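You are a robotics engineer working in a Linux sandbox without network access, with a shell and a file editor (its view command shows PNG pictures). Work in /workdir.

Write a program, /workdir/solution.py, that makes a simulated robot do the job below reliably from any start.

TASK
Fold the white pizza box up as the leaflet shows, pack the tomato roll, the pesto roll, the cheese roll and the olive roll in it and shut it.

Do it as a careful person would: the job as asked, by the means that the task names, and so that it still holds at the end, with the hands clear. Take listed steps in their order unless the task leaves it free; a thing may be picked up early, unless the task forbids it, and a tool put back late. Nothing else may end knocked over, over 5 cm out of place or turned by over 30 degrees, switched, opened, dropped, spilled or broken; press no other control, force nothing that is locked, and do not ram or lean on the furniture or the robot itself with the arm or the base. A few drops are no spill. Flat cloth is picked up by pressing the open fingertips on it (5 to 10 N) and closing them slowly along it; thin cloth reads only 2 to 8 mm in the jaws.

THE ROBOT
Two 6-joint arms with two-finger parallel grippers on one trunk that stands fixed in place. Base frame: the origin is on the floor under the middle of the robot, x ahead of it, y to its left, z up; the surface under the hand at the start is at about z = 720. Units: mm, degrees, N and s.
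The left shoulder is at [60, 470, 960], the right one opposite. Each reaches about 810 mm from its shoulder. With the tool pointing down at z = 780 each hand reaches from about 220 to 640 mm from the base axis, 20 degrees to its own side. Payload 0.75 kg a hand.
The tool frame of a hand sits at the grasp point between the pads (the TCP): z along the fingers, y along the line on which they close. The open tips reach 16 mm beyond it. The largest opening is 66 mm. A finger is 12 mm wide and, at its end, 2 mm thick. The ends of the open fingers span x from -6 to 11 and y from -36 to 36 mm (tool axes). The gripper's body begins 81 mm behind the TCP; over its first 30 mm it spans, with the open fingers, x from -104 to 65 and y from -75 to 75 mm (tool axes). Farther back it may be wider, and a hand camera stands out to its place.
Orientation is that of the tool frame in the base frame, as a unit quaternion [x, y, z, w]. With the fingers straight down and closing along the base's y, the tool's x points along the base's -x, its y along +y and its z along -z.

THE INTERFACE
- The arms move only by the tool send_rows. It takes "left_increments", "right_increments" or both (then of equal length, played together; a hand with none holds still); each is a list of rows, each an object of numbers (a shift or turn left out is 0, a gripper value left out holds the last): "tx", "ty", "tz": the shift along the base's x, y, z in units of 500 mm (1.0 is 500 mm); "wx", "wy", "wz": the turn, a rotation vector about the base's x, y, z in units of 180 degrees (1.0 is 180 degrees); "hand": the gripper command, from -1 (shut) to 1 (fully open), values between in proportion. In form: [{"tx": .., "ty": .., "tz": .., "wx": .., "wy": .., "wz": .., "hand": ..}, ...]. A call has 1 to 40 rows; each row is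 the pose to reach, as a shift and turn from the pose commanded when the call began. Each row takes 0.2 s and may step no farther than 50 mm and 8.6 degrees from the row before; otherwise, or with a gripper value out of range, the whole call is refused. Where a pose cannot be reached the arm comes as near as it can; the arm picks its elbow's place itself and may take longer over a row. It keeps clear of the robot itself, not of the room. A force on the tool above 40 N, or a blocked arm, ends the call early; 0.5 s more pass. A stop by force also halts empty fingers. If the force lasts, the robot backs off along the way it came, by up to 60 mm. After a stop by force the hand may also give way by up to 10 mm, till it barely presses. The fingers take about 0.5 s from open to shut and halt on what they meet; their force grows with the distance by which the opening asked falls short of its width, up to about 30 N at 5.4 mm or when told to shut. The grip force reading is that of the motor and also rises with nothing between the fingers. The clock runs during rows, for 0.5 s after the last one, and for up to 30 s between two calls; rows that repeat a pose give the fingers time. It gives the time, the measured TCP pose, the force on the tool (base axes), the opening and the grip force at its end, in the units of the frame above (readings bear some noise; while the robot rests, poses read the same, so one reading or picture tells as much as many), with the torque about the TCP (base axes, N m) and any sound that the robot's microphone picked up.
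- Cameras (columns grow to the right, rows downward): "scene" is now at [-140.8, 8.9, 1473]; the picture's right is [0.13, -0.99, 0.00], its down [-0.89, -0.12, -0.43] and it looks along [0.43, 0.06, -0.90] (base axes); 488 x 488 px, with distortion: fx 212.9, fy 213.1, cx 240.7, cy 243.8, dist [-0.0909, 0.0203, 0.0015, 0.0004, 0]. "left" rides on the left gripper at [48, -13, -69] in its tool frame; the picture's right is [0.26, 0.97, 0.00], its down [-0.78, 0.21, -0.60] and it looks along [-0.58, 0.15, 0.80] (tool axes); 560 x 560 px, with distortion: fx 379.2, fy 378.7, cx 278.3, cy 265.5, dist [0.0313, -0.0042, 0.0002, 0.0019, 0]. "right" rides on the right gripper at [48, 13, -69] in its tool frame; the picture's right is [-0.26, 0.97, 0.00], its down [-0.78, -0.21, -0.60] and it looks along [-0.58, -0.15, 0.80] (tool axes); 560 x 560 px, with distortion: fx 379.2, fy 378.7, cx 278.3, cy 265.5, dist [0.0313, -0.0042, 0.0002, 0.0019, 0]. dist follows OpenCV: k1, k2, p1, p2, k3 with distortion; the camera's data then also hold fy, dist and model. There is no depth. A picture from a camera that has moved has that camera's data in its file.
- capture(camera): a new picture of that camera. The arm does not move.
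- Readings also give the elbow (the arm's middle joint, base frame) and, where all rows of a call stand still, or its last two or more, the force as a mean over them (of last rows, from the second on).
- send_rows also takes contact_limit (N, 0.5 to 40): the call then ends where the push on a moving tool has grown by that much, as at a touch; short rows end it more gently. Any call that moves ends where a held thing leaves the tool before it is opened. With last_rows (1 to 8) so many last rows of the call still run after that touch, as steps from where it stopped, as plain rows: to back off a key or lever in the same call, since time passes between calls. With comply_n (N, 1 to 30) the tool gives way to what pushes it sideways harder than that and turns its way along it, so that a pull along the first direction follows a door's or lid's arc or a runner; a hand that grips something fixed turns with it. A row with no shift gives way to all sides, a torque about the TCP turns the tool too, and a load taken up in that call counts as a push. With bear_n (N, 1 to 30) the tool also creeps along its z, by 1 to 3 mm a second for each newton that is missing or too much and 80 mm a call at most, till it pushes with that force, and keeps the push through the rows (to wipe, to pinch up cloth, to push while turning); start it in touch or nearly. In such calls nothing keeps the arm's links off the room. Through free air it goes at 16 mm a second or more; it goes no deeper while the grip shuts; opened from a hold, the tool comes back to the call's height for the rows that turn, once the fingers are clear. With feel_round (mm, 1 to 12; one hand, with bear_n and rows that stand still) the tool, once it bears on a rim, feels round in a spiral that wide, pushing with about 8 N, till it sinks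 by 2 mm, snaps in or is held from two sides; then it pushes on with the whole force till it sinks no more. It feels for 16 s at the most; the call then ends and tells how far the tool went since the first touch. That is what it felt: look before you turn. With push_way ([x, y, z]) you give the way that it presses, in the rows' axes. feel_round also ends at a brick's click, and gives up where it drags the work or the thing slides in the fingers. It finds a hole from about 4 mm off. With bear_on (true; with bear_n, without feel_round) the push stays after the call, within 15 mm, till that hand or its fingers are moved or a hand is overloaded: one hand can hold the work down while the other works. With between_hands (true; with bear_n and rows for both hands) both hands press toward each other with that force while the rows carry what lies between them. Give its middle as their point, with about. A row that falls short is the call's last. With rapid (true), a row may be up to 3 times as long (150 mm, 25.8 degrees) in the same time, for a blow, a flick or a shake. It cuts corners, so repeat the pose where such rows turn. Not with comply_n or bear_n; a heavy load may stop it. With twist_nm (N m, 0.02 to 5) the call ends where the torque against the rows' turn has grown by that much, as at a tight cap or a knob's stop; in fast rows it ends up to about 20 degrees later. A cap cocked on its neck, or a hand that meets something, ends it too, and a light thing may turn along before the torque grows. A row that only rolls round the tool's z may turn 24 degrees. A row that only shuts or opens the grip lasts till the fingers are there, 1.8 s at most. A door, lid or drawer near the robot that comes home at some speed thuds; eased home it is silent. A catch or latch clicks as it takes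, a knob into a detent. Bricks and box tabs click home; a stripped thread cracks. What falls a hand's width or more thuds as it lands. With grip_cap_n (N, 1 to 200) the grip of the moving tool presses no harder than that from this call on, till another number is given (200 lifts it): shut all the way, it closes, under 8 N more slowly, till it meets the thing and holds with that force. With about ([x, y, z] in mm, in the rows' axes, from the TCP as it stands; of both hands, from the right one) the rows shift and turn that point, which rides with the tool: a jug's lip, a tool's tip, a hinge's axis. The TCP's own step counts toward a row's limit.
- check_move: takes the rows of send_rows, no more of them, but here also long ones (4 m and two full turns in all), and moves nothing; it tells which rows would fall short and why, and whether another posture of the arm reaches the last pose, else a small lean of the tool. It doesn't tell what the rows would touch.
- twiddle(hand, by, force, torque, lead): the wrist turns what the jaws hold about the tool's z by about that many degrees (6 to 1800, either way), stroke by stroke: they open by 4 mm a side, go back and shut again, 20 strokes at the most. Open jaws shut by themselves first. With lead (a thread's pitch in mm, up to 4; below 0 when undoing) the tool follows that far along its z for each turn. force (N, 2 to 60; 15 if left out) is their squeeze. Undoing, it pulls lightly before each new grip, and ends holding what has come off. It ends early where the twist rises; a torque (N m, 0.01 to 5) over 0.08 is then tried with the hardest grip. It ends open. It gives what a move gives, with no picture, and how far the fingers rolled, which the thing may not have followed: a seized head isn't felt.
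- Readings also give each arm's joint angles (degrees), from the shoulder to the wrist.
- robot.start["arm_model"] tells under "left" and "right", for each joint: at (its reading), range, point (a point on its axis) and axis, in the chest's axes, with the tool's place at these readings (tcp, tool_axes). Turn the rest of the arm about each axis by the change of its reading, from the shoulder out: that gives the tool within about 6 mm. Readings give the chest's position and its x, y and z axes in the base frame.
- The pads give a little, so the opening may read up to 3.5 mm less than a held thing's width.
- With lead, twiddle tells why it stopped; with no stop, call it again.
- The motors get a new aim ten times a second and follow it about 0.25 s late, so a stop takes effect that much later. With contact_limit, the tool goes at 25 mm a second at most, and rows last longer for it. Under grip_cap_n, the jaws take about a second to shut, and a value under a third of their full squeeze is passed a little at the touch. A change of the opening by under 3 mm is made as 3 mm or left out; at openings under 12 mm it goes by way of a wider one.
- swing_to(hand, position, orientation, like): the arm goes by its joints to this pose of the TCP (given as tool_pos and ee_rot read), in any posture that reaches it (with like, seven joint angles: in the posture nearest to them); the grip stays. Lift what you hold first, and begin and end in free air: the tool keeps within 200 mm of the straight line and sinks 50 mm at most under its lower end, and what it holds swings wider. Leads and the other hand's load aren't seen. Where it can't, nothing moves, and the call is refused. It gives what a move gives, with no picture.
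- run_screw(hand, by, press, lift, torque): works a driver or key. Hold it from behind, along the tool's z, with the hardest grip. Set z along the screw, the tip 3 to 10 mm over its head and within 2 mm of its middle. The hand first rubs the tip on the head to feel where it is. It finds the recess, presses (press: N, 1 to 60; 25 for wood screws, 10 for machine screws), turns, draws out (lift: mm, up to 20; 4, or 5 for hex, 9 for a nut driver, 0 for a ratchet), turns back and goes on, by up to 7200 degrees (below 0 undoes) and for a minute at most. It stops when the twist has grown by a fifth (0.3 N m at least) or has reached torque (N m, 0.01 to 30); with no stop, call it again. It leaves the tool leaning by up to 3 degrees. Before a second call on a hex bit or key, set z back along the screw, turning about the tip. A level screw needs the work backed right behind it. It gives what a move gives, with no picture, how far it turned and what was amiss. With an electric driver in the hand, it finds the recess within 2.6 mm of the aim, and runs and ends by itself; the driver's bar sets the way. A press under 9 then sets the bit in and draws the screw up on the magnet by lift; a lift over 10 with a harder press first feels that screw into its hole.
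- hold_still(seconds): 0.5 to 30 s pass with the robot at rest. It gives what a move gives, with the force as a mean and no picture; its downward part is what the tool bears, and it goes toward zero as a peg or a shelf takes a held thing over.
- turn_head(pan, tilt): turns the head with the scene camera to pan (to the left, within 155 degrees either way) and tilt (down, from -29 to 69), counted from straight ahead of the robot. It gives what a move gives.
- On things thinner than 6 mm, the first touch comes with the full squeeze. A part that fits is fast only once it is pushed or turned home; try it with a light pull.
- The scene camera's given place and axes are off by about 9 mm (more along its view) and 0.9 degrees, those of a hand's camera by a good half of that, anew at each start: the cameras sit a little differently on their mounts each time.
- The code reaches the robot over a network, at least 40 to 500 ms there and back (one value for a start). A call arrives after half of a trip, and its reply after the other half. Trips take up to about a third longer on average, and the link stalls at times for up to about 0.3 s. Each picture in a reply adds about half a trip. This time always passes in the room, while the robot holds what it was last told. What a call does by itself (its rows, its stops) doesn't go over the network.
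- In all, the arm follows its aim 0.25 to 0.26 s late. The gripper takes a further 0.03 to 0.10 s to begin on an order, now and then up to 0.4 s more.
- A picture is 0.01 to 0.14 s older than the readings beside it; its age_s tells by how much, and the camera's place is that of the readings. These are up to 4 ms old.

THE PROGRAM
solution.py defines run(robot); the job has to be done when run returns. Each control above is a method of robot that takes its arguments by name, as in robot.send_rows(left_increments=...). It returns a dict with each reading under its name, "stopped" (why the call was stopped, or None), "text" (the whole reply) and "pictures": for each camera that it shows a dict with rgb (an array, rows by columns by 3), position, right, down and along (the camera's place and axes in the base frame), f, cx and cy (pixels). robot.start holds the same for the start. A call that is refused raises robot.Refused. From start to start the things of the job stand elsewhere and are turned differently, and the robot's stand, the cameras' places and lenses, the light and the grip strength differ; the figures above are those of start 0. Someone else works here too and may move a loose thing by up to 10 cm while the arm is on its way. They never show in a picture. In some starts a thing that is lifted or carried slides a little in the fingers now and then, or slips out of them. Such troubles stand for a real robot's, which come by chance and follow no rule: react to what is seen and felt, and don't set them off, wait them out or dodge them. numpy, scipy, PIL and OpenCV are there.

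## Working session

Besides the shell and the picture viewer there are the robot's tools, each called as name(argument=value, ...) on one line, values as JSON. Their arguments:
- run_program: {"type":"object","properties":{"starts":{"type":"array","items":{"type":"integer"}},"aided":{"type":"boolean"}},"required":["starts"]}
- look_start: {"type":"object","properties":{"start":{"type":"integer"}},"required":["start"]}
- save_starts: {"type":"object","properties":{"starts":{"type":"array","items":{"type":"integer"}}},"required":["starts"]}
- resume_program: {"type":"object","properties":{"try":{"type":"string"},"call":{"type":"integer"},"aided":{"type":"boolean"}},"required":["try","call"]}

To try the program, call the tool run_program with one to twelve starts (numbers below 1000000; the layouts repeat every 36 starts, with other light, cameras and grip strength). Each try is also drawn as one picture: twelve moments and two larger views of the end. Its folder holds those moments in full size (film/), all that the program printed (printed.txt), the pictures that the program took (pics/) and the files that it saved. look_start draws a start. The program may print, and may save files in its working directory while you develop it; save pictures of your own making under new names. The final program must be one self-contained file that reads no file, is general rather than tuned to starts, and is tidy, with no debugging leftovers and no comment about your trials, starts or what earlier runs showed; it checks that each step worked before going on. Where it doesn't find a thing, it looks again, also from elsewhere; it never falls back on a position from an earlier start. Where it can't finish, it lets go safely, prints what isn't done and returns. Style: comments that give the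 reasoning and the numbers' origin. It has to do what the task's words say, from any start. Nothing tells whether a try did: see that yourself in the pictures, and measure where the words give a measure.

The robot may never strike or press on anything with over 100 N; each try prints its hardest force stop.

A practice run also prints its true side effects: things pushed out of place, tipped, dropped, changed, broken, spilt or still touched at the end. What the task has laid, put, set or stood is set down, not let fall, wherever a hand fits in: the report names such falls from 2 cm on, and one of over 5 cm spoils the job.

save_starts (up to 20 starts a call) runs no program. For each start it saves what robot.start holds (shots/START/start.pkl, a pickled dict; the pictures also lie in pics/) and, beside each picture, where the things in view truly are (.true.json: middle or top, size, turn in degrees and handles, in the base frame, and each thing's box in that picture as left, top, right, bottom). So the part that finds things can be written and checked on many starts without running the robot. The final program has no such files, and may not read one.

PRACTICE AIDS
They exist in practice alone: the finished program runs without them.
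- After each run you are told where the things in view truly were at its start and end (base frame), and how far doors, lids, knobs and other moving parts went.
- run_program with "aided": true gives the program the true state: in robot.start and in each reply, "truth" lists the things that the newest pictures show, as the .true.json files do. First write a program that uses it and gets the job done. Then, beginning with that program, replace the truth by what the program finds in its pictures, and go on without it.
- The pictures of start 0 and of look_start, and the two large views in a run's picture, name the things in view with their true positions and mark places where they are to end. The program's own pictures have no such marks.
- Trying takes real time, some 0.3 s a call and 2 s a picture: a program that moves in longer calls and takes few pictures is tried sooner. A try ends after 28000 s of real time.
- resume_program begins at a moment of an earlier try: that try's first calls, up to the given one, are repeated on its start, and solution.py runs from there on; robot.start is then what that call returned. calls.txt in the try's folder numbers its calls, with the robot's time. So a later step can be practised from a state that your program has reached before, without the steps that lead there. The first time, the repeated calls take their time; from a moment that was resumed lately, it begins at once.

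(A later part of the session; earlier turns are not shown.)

```bash
cd /workdir; wc -l src/*.py; cat src/a_arm.py
```

```text
  468 src/a_arm.py
  354 src/b_see.py
   60 src/c_food.py
  391 src/d_bench.py
  559 src/e_job.py
 1832 total
"""Fold the pizza box as its leaflet shows, pack the four rolls and shut the lid.

The flat blank is the yardstick: its outline calibrates both arms and their cameras. From then
on a hinged model of the box is fitted to the hand cameras' pictures before and after each fold.
The left hand does most of the folding while the right one holds the card, which slides at less
than a newton. Units are mm, degrees, N and s. A pose is (position, 3x3 axes) in the base frame.
"""
import re
from contextlib import suppress
from functools import cache
from itertools import islice, product

import cv2
import numpy as np
from scipy.ndimage import map_coordinates
from scipy.optimize import least_squares
from scipy.spatial.transform import Rotation


class GiveUp(Exception):
    """A step cannot be done."""


class Astray(Exception):
    """A thing is not where it was last seen, so the move has to be planned anew."""


# ---------------------------------------------------------------------------------- geometry

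TABLE = 720.0
UP = np.array([0, 0, 1.0])
DOWN = np.diag([-1.0, 1.0, -1.0])  # the tool's axes with the fingers down, closing along y
NO_PUSH = np.zeros(3)


def ray(angle):
    return np.array([np.cos(np.radians(angle)), np.sin(np.radians(angle))])


def rx(angle):
    c, s = ray(angle)
    return np.array([[1, 0, 0], [0, c, -s], [0, s, c]])


def ry(angle):
    c, s = ray(angle)
    return np.array([[c, 0, s], [0, 1, 0], [-s, 0, c]])


def rz(angle):
    c, s = ray(angle)
    return np.array([[c, -s, 0], [s, c, 0], [0, 0, 1]])


def turn(vector):
    return Rotation.from_rotvec(np.asarray(vector, float), degrees=True).as_matrix()


def rotvec(axes):
    return Rotation.from_matrix(axes).as_rotvec(degrees=True)


def bearing(vector):
    return np.degrees(np.arctan2(vector[1], vector[0]))


def place(spot, points):
    """Points of a thing that lies on the table at spot = (x, y, yaw), in the base frame."""
    return np.asarray(points, float) @ rz(spot[2]).T + [spot[0], spot[1], TABLE]


def moved(pose, shift):
    return pose[0] + shift, pose[1]


def line(start, end, mm, degrees):
    """Poses on the straight way after start, at most so far apart."""
    shift, spin = end[0] - start[0], rotvec(end[1] @ start[1].T)
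    n = int(max(np.linalg.norm(shift) / mm, np.linalg.norm(spin) / degrees) + 0.999) or 1
    return [(start[0] + shift * i / n, turn(spin * i / n) @ start[1]) for i in range(1, n + 1)]


def span(first, last, step):
    """Evenly spaced values after first, up to last."""
    return np.linspace(first, last, int(abs(last - first) / step) + 2)[1:]


# -------------------------------------------------------------------------------- kinematics

# From robot.start["arm_model"]: link lengths, and the upper arm's built-in kink. The right
# arm's turning joints count the other way round than the left one's.
SHOULDER = {'left': np.array([60, 470, 960.0]), 'right': np.array([60, -470, 960.0])}
SENSE = {'left': -1, 'right': 1}
UPPER_ARM, KINK, FOREARM, HAND = 305.94, 11.31, 300.0, 200.0
TIP = np.array([4.3, 0, 16.0])  # between the fingers' ends, in the tool's axes
WIDE = 66.0  # the largest opening

# Balls (x, y, z, radius in the tool's axes) round the gripper's body, camera and fingers.
BALLS = np.array([(0, 55, -96, 25), (0, -55, -96, 25), (0, 20, -96, 30), (0, -20, -96, 30),
                  (-80, 0, -100, 28), (-45, 0, -115, 28), (45, 0, -80, 25), (4, 30, 0, 10),
                  (4, -30, 0, 10), (4, 38, -35, 20), (4, -38, -35, 20), (4, 42, -65, 25),
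                  (4, -42, -65, 25), (0, 0, -140, 40), (0, 0, -200, 38)], float)
# Corners of the open fingers, which thicken toward the hand, and of the body behind them.
OPEN_HAND = np.array([[4.3 + x * (6 + 0.07 * d), y * (33 + 0.26 * d * outer), 16 - d]
                      for d, x, y, outer in product(range(0, 80, 8), (1, -1), (1, -1), (0, 1))]
                     + [[x, y, -81] for x, y in product((-30, 30), range(-75, 76, 25))] + [[-104, 0, -81], [65, 0, -60]])
PLATFORM_X, PLATFORM_Z = 185, 833  # the front upper edge of the plate that the arms stand on


def links(side, q):
    """The tool's pose, and each joint's axis and a point on it."""
    sense, shoulder = SENSE[side], SHOULDER[side]
    waist = rz(sense * q[0])
    elbow = shoulder + waist @ ry(q[1] + KINK) @ [0, 0, UPPER_ARM]
    forearm = waist @ ry(q[1] + q[2])
    wrist = elbow + forearm[:, 2] * FOREARM
    rolled = forearm @ rz(sense * q[3])
    tool = rolled @ ry(q[4]) @ rz(sense * q[5])
    axes = np.array([sense * UP, waist[:, 1], waist[:, 1], sense * forearm[:, 2], rolled[:, 1],
                     sense * tool[:, 2]])
    points = np.array([shoulder, shoulder, elbow, wrist, wrist, wrist])
    return wrist + tool[:, 2] * HAND, tool, axes, points


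def forward(side, q):
    return links(side, q)[:2]


def inverse(side, pose, near=None):
    """Joint angles for a pose, with the wrist nearest to near; None if it is too far away."""
    sense, wrist = SENSE[side], pose[0] - pose[1][:, 2] * HAND - SHOULDER[side]
    cosine = (wrist @ wrist - UPPER_ARM ** 2 - FOREARM ** 2) / (2 * UPPER_ARM * FOREARM)
    if abs(cosine) > 1:
        return None
    waist, bend = bearing(wrist), np.degrees(np.arccos(cosine))
    tilt = bearing([wrist[2], np.hypot(*wrist[:2])]) - bearing([UPPER_ARM, 0] + FOREARM * ray(bend))
    m = (rz(waist) @ ry(tilt + bend)).T @ pose[1]
    pitch = np.degrees(np.arccos(np.clip(m[2, 2], -1, 1)))
    ways = np.array([[sense * waist, tilt - KINK, bend + KINK, sense * bearing(k * m[:2, 2]),
                      k * pitch, sense * bearing([-k * m[2, 0], k * m[2, 1]])] for k in (1, -1)])
    if near is None:
        return ways[0]
    ways[:, 3::2] = near[3::2] + (ways[:, 3::2] - near[3::2] + 180) % 360 - 180
    return ways[abs(ways - near).sum(1).argmin()]


def jacobian(side, q):
    """Metres and radians of the tool for a radian of each joint."""
    position, _, axes, points = links(side, q)
    return np.vstack([np.cross(axes, position - points).T / 1000, axes.T])


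def gravity(side, q):
    """The links' weight as a torque at each joint, in N m."""
    _, tool, axes, points = links(side, q)
    shoulder, elbow, wrist = points[1:4]
    # Kilograms, centre, and how many joints carry it; the masses are fitted to the arm's sag.
    masses = [(0.95, shoulder + 0.68 * (elbow - shoulder), 2),
              (0.4, elbow + 0.35 * (wrist - elbow), 3), (0.35, elbow + 0.8 * (wrist - elbow), 4),
              (0.1, wrist + tool @ [0, 0, 45], 5), (0.65, wrist + tool @ [-8, 0, 115], 6)]
    torque = np.zeros(6)
    for mass, centre, n in masses:
        arm = (centre - points[:n]) / 1000
        torque[:n] += 9.81 * mass * (arm[:, 0] * axes[:n, 1] - arm[:, 1] * axes[:n, 0])
    return torque


def balls(side, q):
    """Centres and radii of the balls round the hand and the forearm."""
    position, tool, _, points = links(side, q)
    forearm = points[3] + np.outer([0.2, 0.4, 0.6, 0.8, 1], points[2] - points[3])
    return np.vstack([position + BALLS[:, :3] @ tool.T, forearm]), np.r_[BALLS[:, 3], [35] * 5]


def at(point, axes, opening=0.0):
    """The pose that puts the fingers' ends on a point.

    With an opening it is the end of the finger on the tool's +y side; below 0, the other one.
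    """
    return np.asarray(point, float) - axes @ (TIP + [0, opening / 2, 0]), axes


def leaning(point, heading, lean):
    """The pose in which both fingers, 12 mm wide, stand on a level face and point outward by lean."""
    return at(point + 6 * ray(lean)[1] * UP, rz(heading) @ ry(-lean) @ DOWN)


# -------------------------------------------------------------------------------------- arms

# How each joint falls short of its command, fitted to commands and readings: degrees per N m
# of the links' weight, degrees lost to friction (fixed, and per N m), and degrees per N m that
# the command has to lie beyond a contact to press on it.
SAG = np.array([0, 0.187, 0.131, 0.93, 0.69, 0])
FRICTION = np.array([0.2, 0.56, 0.42, 0.12, 0.2, 0.15])
LOAD_FRICTION = np.array([0, 0.08, 0.026, 0, 0, 0])
GIVE = np.array([0.3, 0.22, 0.25, 1.5, 1.5, 1.5])


class Arm:
    """One soft arm: where it truly is, and what to command so that it gets somewhere."""

    def __init__(self, side, reading):
        self.side, self.other = side, None
        self.errors = np.zeros(12)  # joint offsets; shift and turn of the camera on its mount
        self.friction = np.ones(6)  # this arm's friction, as a share of the usual
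        self.doubt = np.eye(12) * 0.25 ** 2  # covariance of the commanded pose and the friction
        self.opening, self.push = WIDE, NO_PUSH
        self.read(reading)
        self.halt()
        centre, axes = camera_of(reading['pictures'][side])
        position, tool = forward(side, self.q)
        self.mount = tool.T @ (centre - position), tool.T @ axes  # of its camera

    def read(self, reading):
        side = self.side
        q = np.delete(reading[side + '_joint angles'], 2)
        # The position is read more finely than the angles, so it polishes the first three.
        j = np.radians(1000) * jacobian(side, q)[:3, :3]
        miss = reading[side + '_tool_pos'] - forward(side, q)[0]
        q[:3] += np.linalg.solve(j.T @ j + np.eye(3), j.T @ miss)
        self.q, self.gap = q, reading[side + '_opening']

    def joints(self):
        return self.q + self.errors[:6]

    def pose(self):
        return forward(self.side, self.joints())

    def heading(self, point):
        return bearing(point - SHOULDER[self.side])

    def tip(self, sense=0):
        """The end of the finger on the tool's +y (1) or -y (-1) side, or the point between."""
        position, axes = self.pose()
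        return position + axes @ (TIP + [0, sense * self.gap / 2, 0])

    def at_work(self):
        return self.tip()[2] < TABLE + 65  # the box's walls are 53 mm high

    def above(self, pose, height):
        """A higher pose, from which shoulder and elbow both turn downward to reach this one.

        Friction then holds both back the same way, and the fingers land where they should.
        """
        q = inverse(self.side, pose)
        if q is None:
            return pose
        _, _, axes, points = links(self.side, q)
        way = np.cross(axes[1], 2 * points[3] - points[1] - points[2])
        return moved(pose, way * height / way[2])

    def halt(self):
        """After a stop the robot counts its rows from where the arm is."""
        self.commanded = forward(self.side, self.q - SAG * gravity(self.side, self.q))
        self.aim, self.goal, self.lead = self.q.copy(), self.pose(), np.zeros(6)
        self.doubt[:6] = self.doubt[:, :6] = 0
        self.doubt[:6, :6] = np.diag([6, 6, 6, 0.8, 0.8, 0.8]) ** 2

    def command(self, pose, push):
        """The pose to ask for, so that the tool comes to this one and presses with push."""
        q = inverse(self.side, pose, self.aim + self.errors[:6])
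        if q is None:
            raise GiveUp(f'the {self.side} hand cannot reach {pose[0].round()}')
        q = q - self.errors[:6]
        load = gravity(self.side, q)
        # Friction holds each joint back against the way that it last went.
        self.lead = np.clip(self.lead + (q - self.aim) / 0.06, -1, 1)
        self.aim = q
        if push[2] < -5:
            self.lead[1] = 1
        rub = self.lead * self.friction * (FRICTION + LOAD_FRICTION * abs(load))
        press = GIVE * (jacobian(self.side, q)[:3].T @ push)
        return forward(self.side, q - SAG * load + rub + press)

    def learn(self, before):
        """A Kalman step on the commanded pose and the friction, after a move through free air."""
        load, asked = gravity(self.side, self.q), inverse(self.side, self.commanded, self.q)
        sliding = (abs(self.lead) > 0.99) & ((self.q - before) * self.lead > 0.7)
        if asked is None or abs(self.q[4]) < 12 or not sliding.any():
            return
        j = jacobian(self.side, self.q)
        j = np.vstack([np.radians(1000) * j[:3], self.commanded[1].T @ j[3:]])
        rub = self.lead * (FRICTION + LOAD_FRICTION * abs(load))
        h = np.c_[np.linalg.inv(j), -np.diag(rub)][sliding]
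        miss = (self.q - asked - SAG * load + rub * self.friction)[sliding]
        noise = np.array([0.2, 0.2, 0.2, 0.5, 0.35, 0.5])[sliding]
        spread = h @ self.doubt @ h.T + np.diag(noise ** 2)
        if miss @ np.linalg.solve(spread, miss) > 40:  # so far off that it has met something
            return
        gain = self.doubt @ h.T @ np.linalg.inv(spread)
        step = gain @ miss
        self.doubt += np.diag(np.repeat([0.15, 0.02, 0.005, 0.005], 3) ** 2) - gain @ h @ self.doubt
        self.commanded = self.commanded[0] + step[:3], self.commanded[1] @ turn(step[3:6])
        self.friction = self.friction + step[6:]

    def apart(self, q):
        """The distance that the arm would keep from the other one."""
        mine, radii = balls(self.side, q)
        theirs, their_radii = balls(self.other.side, self.other.joints())
        return (np.linalg.norm(mine[:, None] - theirs, axis=2) - radii[:, None] - their_radii).min()

    def room(self, q):
        """The same, or that from the platform if it is less."""
        centres, radii = balls(self.side, q)
        plate = np.hypot(*np.maximum(centres[:, ::2] - [PLATFORM_X, PLATFORM_Z], 0).T) - radii - 16
        return min(self.apart(q), plate.min())

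    def strain(self, poses, margin=0):
        """How awkward a run of poses is; infinite if out of reach, or within margin of the other arm."""
        q, worst = None, 0
        for pose in poses:
            q = inverse(self.side, pose, q)
            # A few degrees inside the joints' ranges, and short of a stretched elbow.
            if q is None or q[1] > 66 or q[2] < 32 or q[4] > 121 or q[4] < -100:
                return np.inf
            room, rolls = self.room(q), abs(q[3::2])
            if room < 0 or rolls.max() > 168 or room < margin and self.apart(q) < margin:
                return np.inf
            worst = max(worst, 2 * max(0, 25 - room) + max(0, 50 - q[2]) + max(0, 30 - abs(q[4]))
                        + np.maximum(rolls - 90, 0).sum() / 5)
        return worst

    def choose(self, options, poses_of, cost=lambda option: 0):
        """The way of doing a move that is least awkward and costs least."""
        options = list(options)
        marks = [self.strain(poses_of(option)) + cost(option) for option in options]
        if min(marks) == np.inf:
            raise GiveUp(f'the {self.side} hand cannot reach {poses_of(options[0])[0][0].round()}')
        return options[int(np.argmin(marks))]


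class Rig:
    """Both arms. A waypoint is (pose, opening, push)."""

    def __init__(self, robot):
        self.robot, self.clicks = robot, 0
        self.left, self.right = self.arms = Arm('left', robot.start), Arm('right', robot.start)
        self.left.other, self.right.other = self.right, self.left

    def take_in(self, reply):
        for arm in self.arms:
            arm.read(reply)
        self.clicks += sum(heard.count('click') for heard in re.findall('heard:.*', reply['text']))

    def send(self, paths, **options):
        """Play {arm: waypoints}; gives the reply and, if cut short, the waypoint it was at."""
        orders = {arm: [(arm.command(pose, push), opening) for pose, opening, push in path]
                  for arm, path in paths.items()}
        last = {arm: arm.commanded for arm in paths}
        rows, waypoint_of_row = {arm: [] for arm in paths}, []
        for i in range(len(next(iter(paths.values())))):
            # A row may step 50 mm and 8.6 degrees.
            n = max(len(line(last[arm], orders[arm][i][0], 48, 8.3)) for arm in paths)
            waypoint_of_row += [i] * n
            for arm in paths:
                (position, axes), opening = orders[arm][i]
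                shift, spin = position - last[arm][0], rotvec(axes @ last[arm][1].T)
                rows[arm] += [(last[arm][0] + shift * k / n, turn(spin * k / n) @ last[arm][1], opening)
                              for k in range(1, n + 1)]
                last[arm] = position, axes
        done = 0
        while done < len(waypoint_of_row):
            steps = {arm: np.array([[*(position - arm.commanded[0]) / 500,
                                     *rotvec(axes @ arm.commanded[1].T) / 180, 2 * opening / WIDE - 1]
                                    for position, axes, opening in rows[arm][done:done + 40]])
                     for arm in paths}
            # A call ends before its turn comes near half a circle, where the rotation vector jumps.
            n = min(np.r_[np.linalg.norm(s[:, 3:6], axis=1) > 0.94, True].argmax() for s in steps.values())
            keys = ('tx', 'ty', 'tz', 'wx', 'wy', 'wz', 'hand')
            reply = self.robot.send_rows(**options, **{
                arm.side + '_increments': [dict(zip(keys, row)) for row in steps[arm][:n].tolist()]
                for arm in paths})
            for arm in paths:
                arm.commanded = rows[arm][done + n - 1][:2]
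            self.take_in(reply)
            if reply['stopped'] or 'approached as far' in reply['text']:
                for arm in self.arms if reply['stopped'] else paths:
                    arm.halt()
                row = re.search(r'row (\d+)', reply['stopped'] or '')
                return reply, waypoint_of_row[done + min(n, int(row[1]) if row else n) - 1]
            done += n
        return reply, None

    def play(self, paths, free=False, carrying=False, **options):
        """Follow {arm: waypoints}; free says that the way leads through free air."""
        n = max(map(len, paths.values()))
        paths = {arm: path + path[-1:] * (n - len(path)) for arm, path in paths.items()}
        before = {arm: arm.q.copy() for arm in paths}
        # A stop also takes the push off the other hand, which then has to press again.
        holding = {arm: (arm.goal, arm.opening, arm.push) for arm in self.arms
                   if arm not in paths and arm.push.any()}
        for _ in range(12):
            for arm, path in paths.items():
                arm.goal, arm.opening, arm.push = path[-1]
            reply, reached = self.send(paths, **options)
            if reached is None:
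                break
            free = False
            if carrying or 'held thing left' not in (reply['stopped'] or ''):
                for arm in paths:
                    arm.push = NO_PUSH
                if holding:
                    self.play({arm: [waypoint] * 2 for arm, waypoint in holding.items()})
                break
            # Card that gives way between the fingers counts as lost too; the fold goes on.
            paths = {arm: path[reached:] for arm, path in paths.items()}
            n = len(next(iter(paths.values())))
            paths.update({arm: [waypoint] * n for arm, waypoint in holding.items()})
        if free:
            for arm in paths:
                arm.learn(before[arm])
        return reply

    def go(self, arm, *poses, opening=None, push=NO_PUSH, mm=15, degrees=7, rest=0, **options):
        """Straight lines through the poses, in rows of so many mm, then rest rows at the end."""
        opening, path = arm.opening if opening is None else opening, []
        for start, end in zip((arm.goal,) + poses, poses):
            path += [(pose, opening, np.array(push, float)) for pose in line(start, end, mm, degrees)]
        return self.play({arm: path + path[-1:] * rest}, **options)

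    def trace(self, arm, waypoints, mm=6, degrees=5):
        """Straight lines through the waypoints, with the opening changing evenly on the way."""
        path, start, gap = [], arm.goal, arm.opening
        for end, opening, push in waypoints:
            poses = line(start, end, mm, degrees)
            gaps = np.linspace(gap, opening, len(poses) + 1)[1:]
            path += [(pose, g, push) for pose, g in zip(poses, gaps)]
            start, gap = end, opening
        return self.play({arm: path})

    def grip(self, arm, opening, cap=200, rest=2, **options):
        return self.go(arm, arm.goal, opening=opening, rest=rest, grip_cap_n=cap, **options)

    def wait(self, seconds):
        self.take_in(self.robot.hold_still(seconds=seconds))

    def route(self, arm, pose, obstacles):
        """Joint angles along the lowest way to a pose that keeps clear of the obstacles' points."""
        def clearance(q):
            centres, radii = balls(arm.side, q)
            apart = np.linalg.norm(centres[:, None] - obstacles, axis=2).min(1)
            return min((np.minimum(apart, centres[:, 2] - TABLE) - radii).min(), arm.room(q))

        first, final = arm.aim + arm.errors[:6], inverse(arm.side, pose)
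        if final is None:
            raise GiveUp(f'the {arm.side} hand cannot reach {pose[0].round()}')
        wanted, best = min(20, clearance(first), clearance(final)) - 3, (-np.inf, None)
        for up_first, up_last in ((0, 0), (0, 80), (80, 0), (80, 80), (0, 160), (160, 0), (160, 160)):
            stops = [first, inverse(arm.side, moved(arm.goal, up_first * UP), first),
                     inverse(arm.side, moved(pose, up_last * UP), final), final]
            if any(q is None for q in stops):
                continue
            way = np.vstack([np.linspace(a, b, int(abs(b - a).max() / 1.5) + 2)[1:]
                             for a, b in zip(stops, stops[1:])])
            best = max(best, (min(map(clearance, way[::2])), way), key=lambda b: b[0])
            if best[0] >= wanted:
                break
        if best[1] is None:
            raise GiveUp(f'the {arm.side} arm is stretched too far')
        return best[1]

    def travel(self, arm, pose, obstacles, opening):
        path, last = [], arm.goal
        for q in self.route(arm, pose, obstacles):
            if len(line(last, forward(arm.side, q), 28, 6)) > 1:
                last = forward(arm.side, q)
                path.append((last, opening, NO_PUSH))
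        return self.play({arm: path + [(pose, opening, NO_PUSH)] * 2}, free=True, grip_cap_n=200)
```

```bash
cd /workdir; cat src/b_see.py
```

```text
# ----------------------------------------------------------------------------------- the box

CARD = 3.0  # its thickness; the creases turn about the middle of it


def mirrored(half):
    return half + [(-u, v) for u, v in half[::-1]]


def panel_table():
    """name: (parent, a point of its crease, the way out from the crease, convex outline).

    All in the flat blank's own axes, as measured in close pictures of it: from the middle of
    the floor, v towards the lid and u to the right of that, which is away from the robot.
    """
    def strip(parent, half_width, crease, end):
        outline = mirrored([(half_width, crease), (half_width, end)])
        return parent, (0, crease), 90 * np.sign(end), outline

    panels = {'floor': (None, (0, 0), 0, mirrored([(99, -94), (99, 94)])),
              'front wall': strip('floor', 100, -94, -145.1),
              'wall top': strip('front wall', 95.5, -145.1, -152),
              'inner wall': strip('wall top', 95.5, -152, -201.5),
              'back wall': strip('floor', 99, 94, 145),
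              'lid': strip('back wall', 94.3, 145, 323),
              'lid flap': ('lid', (0, 323), 90, mirrored([(88, 323), (79, 364.5)]))}
    side = [(99, -91), (150.2, -91), (150.2, 91), (99, 91)]
    ear = [(102.2, 90.7), (148.2, 90.7), (148.2, 129), (140, 150), (102.2, 150)]
    wing = [(94.3, 149.5), (105, 152.5), (120, 166.5), (137, 194), (137, 298), (94.3, 315)]
    for name, s in (('far', 1), ('near', -1)):
        panels[name + ' side'] = 'floor', (s * 99, 0), 90 - s * 90, np.array(side) * [s, 1]
        panels[name + ' wing'] = 'lid', (s * 94.3, 285), 90 - s * 90, np.array(wing) * [s, 1]
        for end, e in (('front', -1), ('back', 1)):
            outline = np.array(ear) * [s, e]
            panels[f'{name} {end} ear'] = name + ' side', (s * 127, e * 90.7), e * 90, outline
    return panels


class Panel:
    """One stiff piece of the card, with points along its rim and all over it."""

    def __init__(self, parent, crease, way_out, outline):
        self.parent, self.crease, self.way_out = parent, np.array([*crease, 0.0]), way_out
        corners = np.array(outline, float)
        ends = np.roll(corners, -1, 0)
        lengths = np.linalg.norm(ends - corners, axis=1)
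        normals = (ends - corners)[:, ::-1] * [1, -1] / lengths[:, None]
        self.normals = normals * np.sign(((corners - corners.mean(0)) * normals).sum(1))[:, None]
        self.limits = (corners * self.normals).sum(1)
        rim = [[*(a + (b - a) * t), 0, *normal, 0]
               for a, b, normal, length in zip(corners, ends, self.normals, lengths) if length > 8
               for t in np.linspace(3 / length, 1 - 3 / length, max(2, int(length / 5)))]
        self.rim, self.outward = np.hsplit(np.array(rim), 2)
        self.width = ((corners - crease) @ ray(way_out)).max()
        low, high = corners.min(0), corners.max(0)
        grid = np.mgrid[low[0]:high[0]:22, low[1]:high[1]:22, 0:1].reshape(3, -1).T
        self.inside = grid[self.holds(grid)]

    def holds(self, points, margin=0.0):
        return (points[:, :2] @ self.normals.T <= self.limits + margin).all(1)


PANELS = {name: Panel(*shape) for name, shape in panel_table().items()}
for piece in PANELS.values():
    piece.cut = ~np.any([other.holds(piece.rim + piece.outward, 0.1) for other in PANELS.values()], 0)


class Box:
    """The box's spot (x, y, yaw) and the angles of its creases, 0 when flat."""

    def __init__(self, spot, angles=()):
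        self.spot = np.array(spot, float)
        self.angles = {**dict.fromkeys(PANELS, 0.0), **dict(angles)}

    def but(self, spot=None, angles=()):
        return Box(self.spot if spot is None else spot, {**self.angles, **dict(angles)})

    def frames(self):
        """name: (shift, axes) that take the flat blank's points to where that panel is now."""
        frames = {None: (place(self.spot, [0, 0, CARD / 2]), rz(self.spot[2]))}
        for name, panel in PANELS.items():
            shift, axes = frames[panel.parent]
            if self.angles[name]:
                folded = axes @ rz(panel.way_out) @ ry(-self.angles[name]) @ rz(-panel.way_out)
                shift, axes = shift + (axes - folded) @ panel.crease, folded
            frames[name] = shift, axes
        return frames

    def crease(self, name):
        """A point of a crease, and axes there: x out along the unfolded flap, z out of its inside."""
        panel = PANELS[name]
        shift, axes = self.frames()[panel.parent]
        return shift + axes @ panel.crease, axes @ rz(panel.way_out)

    def cloud(self, every=3):
        """Points all over the card, with every so many of those along the rims."""
        frames = self.frames()
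        return np.vstack([frames[name][0] + np.vstack([panel.rim[::every], panel.inside]) @ frames[name][1].T
                          for name, panel in PANELS.items()])

    def edges(self, eye):
        """The rim points that, seen from eye, have white card on one side only.

        Gives for each its panel's number and, on the flat blank, the point, the way to the dark
        side and the way along the rim.
        """
        frames, found = self.frames(), []
        for k, (name, panel) in enumerate(PANELS.items()):
            shift, axes = frames[name]
            local_eye = axes.T @ (eye - shift)
            sight = local_eye - panel.rim
            sight /= np.linalg.norm(sight, axis=1)[:, None]
            face, along = np.sign(local_eye[2]) * UP, np.cross(panel.outward, UP)
            # Rims that no crease joins to another panel show their brown cut, if they face the eye.
            brown = panel.cut & ((sight * panel.outward).sum(1) > 0.4)
            # An upright outer face may get its light from the table alone, and then looks like wood.
            white = (local_eye[2] > 0 or axes[2, 2] < -0.5) & (brown | (abs(sight[:, 2]) > 0.08))
            same = np.ones((len(sight), 1))
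            found += [np.c_[k * same, panel.rim + face * CARD / 2, panel.outward - np.outer(brown, face),
                            along, panel.outward, brown, 0 * same][white],
                      np.c_[k * same, panel.rim - face * CARD / 2, face * same,
                            along, -face * same, brown, same][brown]]
        found = np.vstack(found)
        owner, (flat, dark, along, off) = found[:, 0].astype(int), np.hsplit(found[:, 1:13], 4)
        brown, rear = found[:, 13:].T > 0
        beside, hidden, backed = self.points(owner, flat + 2 * off), False, False
        for k, (name, panel) in enumerate(PANELS.items()):
            shift, axes = frames[name]
            local_eye, sight = axes.T @ (eye - shift), (beside - eye) @ axes
            depth = -local_eye[2] / np.where(sight[:, 2] == 0, 1e-9, sight[:, 2])
            hit = (owner != k) & (depth > 0) & panel.holds(local_eye + sight * depth[:, None], 1.5)
            hidden, backed = hidden | hit & (depth < 1), backed | hit
        # A cut's rear rim shows only against white card, a face's rim only against its cut or wood.
        seen = ~hidden & np.where(rear, backed, brown | ~backed)
        return owner[seen], flat[seen], dark[seen], along[seen]

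    def points(self, owner, flat):
        frames = self.frames()
        shifts, axes = (np.array([frames[name][k] for name in PANELS]) for k in (0, 1))
        return shifts[owner] + np.einsum('nij,nj->ni', axes[owner], flat)


def outer_face(end, lengths, angles):
    """(v, z) on the card's outside, so far along each panel before (-1) or behind (1) the floor."""
    total = np.cumsum(angles)
    v, z = [94, CARD / 2] + ray(total) @ lengths + CARD / 2 * ray(total[-1] - 90)
    return np.array([end * v, z])


def carried_by(name):
    """The numbers of a panel and of those that hang on it."""
    family = {name}
    for other, panel in PANELS.items():
        if panel.parent in family:
            family.add(other)
    return [k for k, other in enumerate(PANELS) if other in family]


# ------------------------------------------------------------------------------------ seeing

def camera_of(picture):
    u, _, v = np.linalg.svd(np.array([picture['right'], picture['down'], picture['along']]).T)
    return np.array(picture['position'], float), u @ v


class View:
    """A picture with its lens, and the place of its camera."""

    def __init__(self, picture, arm=None):
        self.rgb = picture['rgb'].astype(np.float32)
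        self.lens = [picture[key] for key in ('f', 'fy', 'cx', 'cy')] + list(picture['dist'][:4])
        self.told = self.camera = camera_of(picture)
        if arm:
            self.side, self.q = arm.side, arm.q.copy()
            self.camera = self.corrected(arm.errors)
        smooth = cv2.GaussianBlur(self.rgb, (0, 0), 0.8)
        red, green, blue = np.moveaxis(smooth, 2, 0)
        # The robot is the only large black thing over the table.
        dark = (smooth.max(2) < 0.36 * np.percentile(smooth.max(2), 90)).astype(np.uint8)
        size = 11 if arm else 3
        dark = cv2.morphologyEx(dark, cv2.MORPH_OPEN, np.ones((size, size)))
        self.open = cv2.dilate(dark, np.ones((size + 2, size + 2))) == 0
        # Wood and the card's brown cut have about half as much blue as red, whatever the shade;
        # the board has three fifths as much green as red, the table four fifths.
        self.white = (blue - 0.5 * red) / 100
        self.reddish = (red - green) / (red + 20) / 0.2
        self.bright = np.log(green + 20)

    def corrected(self, errors):
        """The hand camera's place, given the errors of its arm."""
        (read, read_axes), (true, axes) = forward(self.side, self.q), forward(self.side, self.q + errors[:6])
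        return (true + axes @ (read_axes.T @ (self.told[0] - read) + errors[6:9]),
                axes @ turn(errors[9:]) @ read_axes.T @ self.told[1])

    def pixels(self, points, camera=None):
        centre, axes = camera or self.camera
        fx, fy, cx, cy, k1, k2, p1, p2 = self.lens
        x, y, z = np.moveaxis((points - centre) @ axes, -1, 0)
        x, y = x / np.maximum(z, 5), y / np.maximum(z, 5)
        r = np.minimum(x * x + y * y, 3)  # beyond the picture's corners the lens model fails
        radial = 1 + k1 * r + k2 * r * r
        return np.stack([fx * (x * radial + 2 * p1 * x * y + p2 * (r + 2 * x * x)) + cx,
                         fy * (y * radial + 2 * p2 * x * y + p1 * (r + 2 * y * y)) + cy], -1)

    def sample(self, image, pixels):
        """The image at the nearest pixels; 0 outside it."""
        padded = np.pad(image, [(1, 1)] * 2 + [(0, 0)] * (image.ndim - 2))
        index = np.clip(pixels + 1.5, 0, len(padded) - 1).astype(int)
        return padded[index[..., 1], index[..., 0]]

    def normals(self, points, outward, along):
        """Pixels of edge points, and the edge's outward normal in the picture."""
        pixels = self.pixels(points)
        across = (self.pixels(points + along) - pixels)[:, ::-1] * [1, -1]
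        across *= np.sign((across * (self.pixels(points + outward) - pixels)).sum(1))[:, None]
        return pixels, across / (np.linalg.norm(across, axis=1)[:, None] + 1e-9)

    def slopes(self, image, blur):
        """The way in which the image falls; every clear edge counts the same, as about 1."""
        smooth = cv2.GaussianBlur(image, (0, 0), blur)
        slopes = -np.dstack(np.gradient(smooth)[::-1]) * blur * 2.5 / 0.35
        slopes /= np.maximum(1, np.linalg.norm(slopes, axis=2))[..., None]
        return slopes * self.open[..., None]

    def search(self, image, edges, spot, reach, turns, step):
        """Slide and turn a thing's edges (points, outward, along) to where the image falls off."""
        middle, best = place(spot, [0, 0, 0]), (-np.inf, spot)
        pixel = np.linalg.norm(middle - self.camera[0]) / self.lens[0]
        slopes = self.slopes(image, max(1.2, 0.65 * step / pixel))
        shifts = np.mgrid[-reach:reach + 1:step, -reach:reach + 1:step, 0:1].reshape(3, -1).T
        points, outward, along = (e[::len(e) // 150 + 1] for e in edges)
        for angle in turns:
            axes = rz(angle)
            turned = middle + (points - middle) @ axes.T
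            normals = self.normals(turned, outward @ axes.T, along @ axes.T)[1]
            score = (self.sample(slopes, self.pixels(turned + shifts[:, None])) * normals).sum(2).mean(1)
            best = max(best, (score.max(), spot + [*shifts[score.argmax(), :2], angle]), key=lambda b: b[0])
        return best

    def align(self, box):
        """Turn the camera, by up to 13 degrees, to where the box's outline fits the picture best."""
        centre, axes = self.camera
        points, outward, along = (e[::len(e) // 150 + 1] for e in self.box_edges(box))
        turns = turn(np.mgrid[-13:13.1, -13:13.1, -10:10.1:2.5].reshape(3, -1).T)
        pixels = self.pixels((points - centre) @ axes @ turns, (0, np.eye(3)))
        normals = self.normals(points, outward, along)[1]
        score = (self.sample(self.slopes(self.white, 5), pixels) * normals).sum((1, 2))
        self.camera = centre, axes @ turns[score.argmax()]

    def nearest_edges(self, image, pixels, normals, reach):
        """Where the image falls most steeply near each pixel, along its normal, and if it does."""
        steps = np.arange(-reach - 1, reach + 1.1, 0.5)
        probes = pixels[:, None] + normals[:, None] * steps[:, None]
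        values = map_coordinates(image, [probes[..., 1], probes[..., 0]], order=1, mode='nearest')
        fall = (values[:, :-2] - values[:, 2:]) * self.sample(self.open, probes[:, 1:-1])
        k = (fall * np.exp(-0.5 * (steps[1:-1] / reach) ** 2))[:, 1:-1].argmax(1) + 1
        before, peak, after = (fall[np.arange(len(k)), k + i] for i in (-1, 0, 1))
        vertex = 0.5 * (before - after) / np.minimum(before - 2 * peak + after, -1e-6)
        return pixels + normals * (steps[1:-1][k] + 0.5 * np.clip(vertex, -1, 1))[:, None], peak > 0.06

    def box_edges(self, box, edges=None):
        """The box's visible edges in the base frame: points, outward and along."""
        owner, flat, outward, along = edges or box.edges(self.camera[0])
        points = box.points(owner, flat)
        return points, box.points(owner, flat + outward) - points, box.points(owner, flat + along) - points

    def scan(self, box, name):
        """The box with that angle of a crease at which its flap's edges show best."""
        slopes = self.slopes(self.white, 2)

        def score(trial):
            owner, *_ = edges = trial.edges(self.camera[0])
            pixels, normals = self.normals(*self.box_edges(trial, edges))
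            # Rims of two panels that fall on one edge of the picture have to share it.
            twice = ((np.linalg.norm(pixels[:, None] - pixels, axis=2) < 5) & (owner[:, None] != owner)
                     & (normals @ normals.T > 0.9)).any(1)
            # An edge that is in plain view and doesn't show counts against the angle, and so
            # does a difference from what is expected.
            falls = [(self.sample(slopes, pixels + k * normals) * normals).sum(1) for k in (-3, 0, 3)]
            marks = np.max(falls, 0) - 0.4 * self.sample(self.open, pixels)
            return (marks / (1 + twice)).sum() - abs(trial.angles[name] - box.angles[name]) / 10

        return max((box.but(angles={name: angle}) for angle in range(-21, 97, 3)), key=score)

    def fit(self, box, creases=(), reaches=(9, 5, 3), doubt=40, slack=1):
        """Fit the box's spot, which may be off by doubt mm, and these creases to the nearest edges.

        The camera may be off by slack times 1.5 mm and 0.3 degrees. Gives the box, the edges
        found (points, pixels, normals), and for each panel how many were found and looked for.
        """
        start, first_camera = box, self.camera
        # The other folded creases get a little play, lest their errors shift the spot.
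        loose = [name for name, angle in box.angles.items() if name not in creases
                 and (angle or box.angles[PANELS[name].parent or name])]
        spread = np.r_[doubt, doubt, doubt / 3, slack * np.repeat([1.5, 0.3], 3),
                       [15] * len(creases), [2] * len(loose)]

        def guess(x):
            angles = {name: start.angles[name] + change for name, change in zip([*creases, *loose], x[9:])}
            return start.but(start.spot + x[:3], angles), (first_camera[0] + x[3:6], turn(x[6:9]) @ first_camera[1])

        def misses(x):
            trial, camera = guess(x)
            return ((self.pixels(trial.points(owner, flat), camera) - found) * normals).sum(1)

        x = np.zeros(len(spread))
        for reach in reaches:
            edges = box.edges(self.camera[0])
            pixels, normals = self.normals(*self.box_edges(box, edges))
            in_view = self.sample(self.open, pixels)
            found, good = self.nearest_edges(self.white, pixels, normals, reach)
            owner, flat, found, normals = (e[good & in_view] for e in (edges[0], edges[1], found, normals))
            for _ in range(3):
                # Far misses are other edges. Neighbours err alike, so each counts as 2.5 px off.
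                weight = 0.4 / np.sqrt(1 + (misses(x) / max(0.6, reach / 5)) ** 2)
                x = least_squares(lambda x: np.r_[weight * misses(x), x / spread], x, max_nfev=2).x
            box, self.camera = guess(x)
        close = abs(misses(x)) < 1.5
        counts = np.array([np.bincount(o, minlength=len(PANELS)) for o in (owner[close], edges[0][in_view])])
        self.camera = first_camera
        return box, (box.points(owner, flat)[close], found[close], normals[close]), counts

    def vagueness(self, box, creases):
        """How far off a fit to this view would leave the spot and the creases, in mm and degrees."""
        owner, flat, *_ = edges = box.edges(self.camera[0])
        pixels, normals = self.normals(*self.box_edges(box, edges))
        trials = ([box.but(box.spot + step) for step in np.eye(3)]
                  + [box.but(angles={name: box.angles[name] + 1}) for name in creases])
        # Raised flaps stand less surely than what lies on the table.
        weight = np.where(box.points(owner, flat)[:, 2] < TABLE + 8, 0.4, 0.2) * self.sample(self.open, pixels)
        j = weight * [((self.pixels(trial.points(owner, flat)) - pixels) * normals).sum(1) for trial in trials]
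        return np.sqrt(np.trace(np.linalg.inv(j @ j.T + 0.01 * np.eye(len(j)))))

    def locate(self, start, creases, reach):
        """The share of the box's edges that show, and the box, found within reach mm of start."""
        turns = np.linspace(-1, 1, 9 + reach // 10) * reach / 4
        spot = self.search(self.white, self.box_edges(start), start.spot, reach, turns, 4 + reach / 30)[1]
        box = self.fit(start.but(spot))[0]
        for name in creases:
            box = self.scan(box, name)
        box, _, (found, sought) = self.fit(box, creases)
        box = start.but(box.spot, {name: box.angles[name] for name in creases})
        for panels in map(carried_by, creases[:1]):
            if found[panels].sum() < max(5, 0.5 * sought[panels].sum()):
                return 0, box
        return found.sum() / max(66, sought.sum()), box

    def from_above(self, middle, reach, step):
        """Points of the level plane through middle, rows along x, and their colours."""
        grid = middle + np.moveaxis(np.mgrid[-reach:reach:step, -reach:reach:step, 0:1][..., 0], 0, 2)
        pixels = self.pixels(grid).astype(np.float32)
        return grid, cv2.remap(self.rgb, pixels, None, cv2.INTER_LINEAR)
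```

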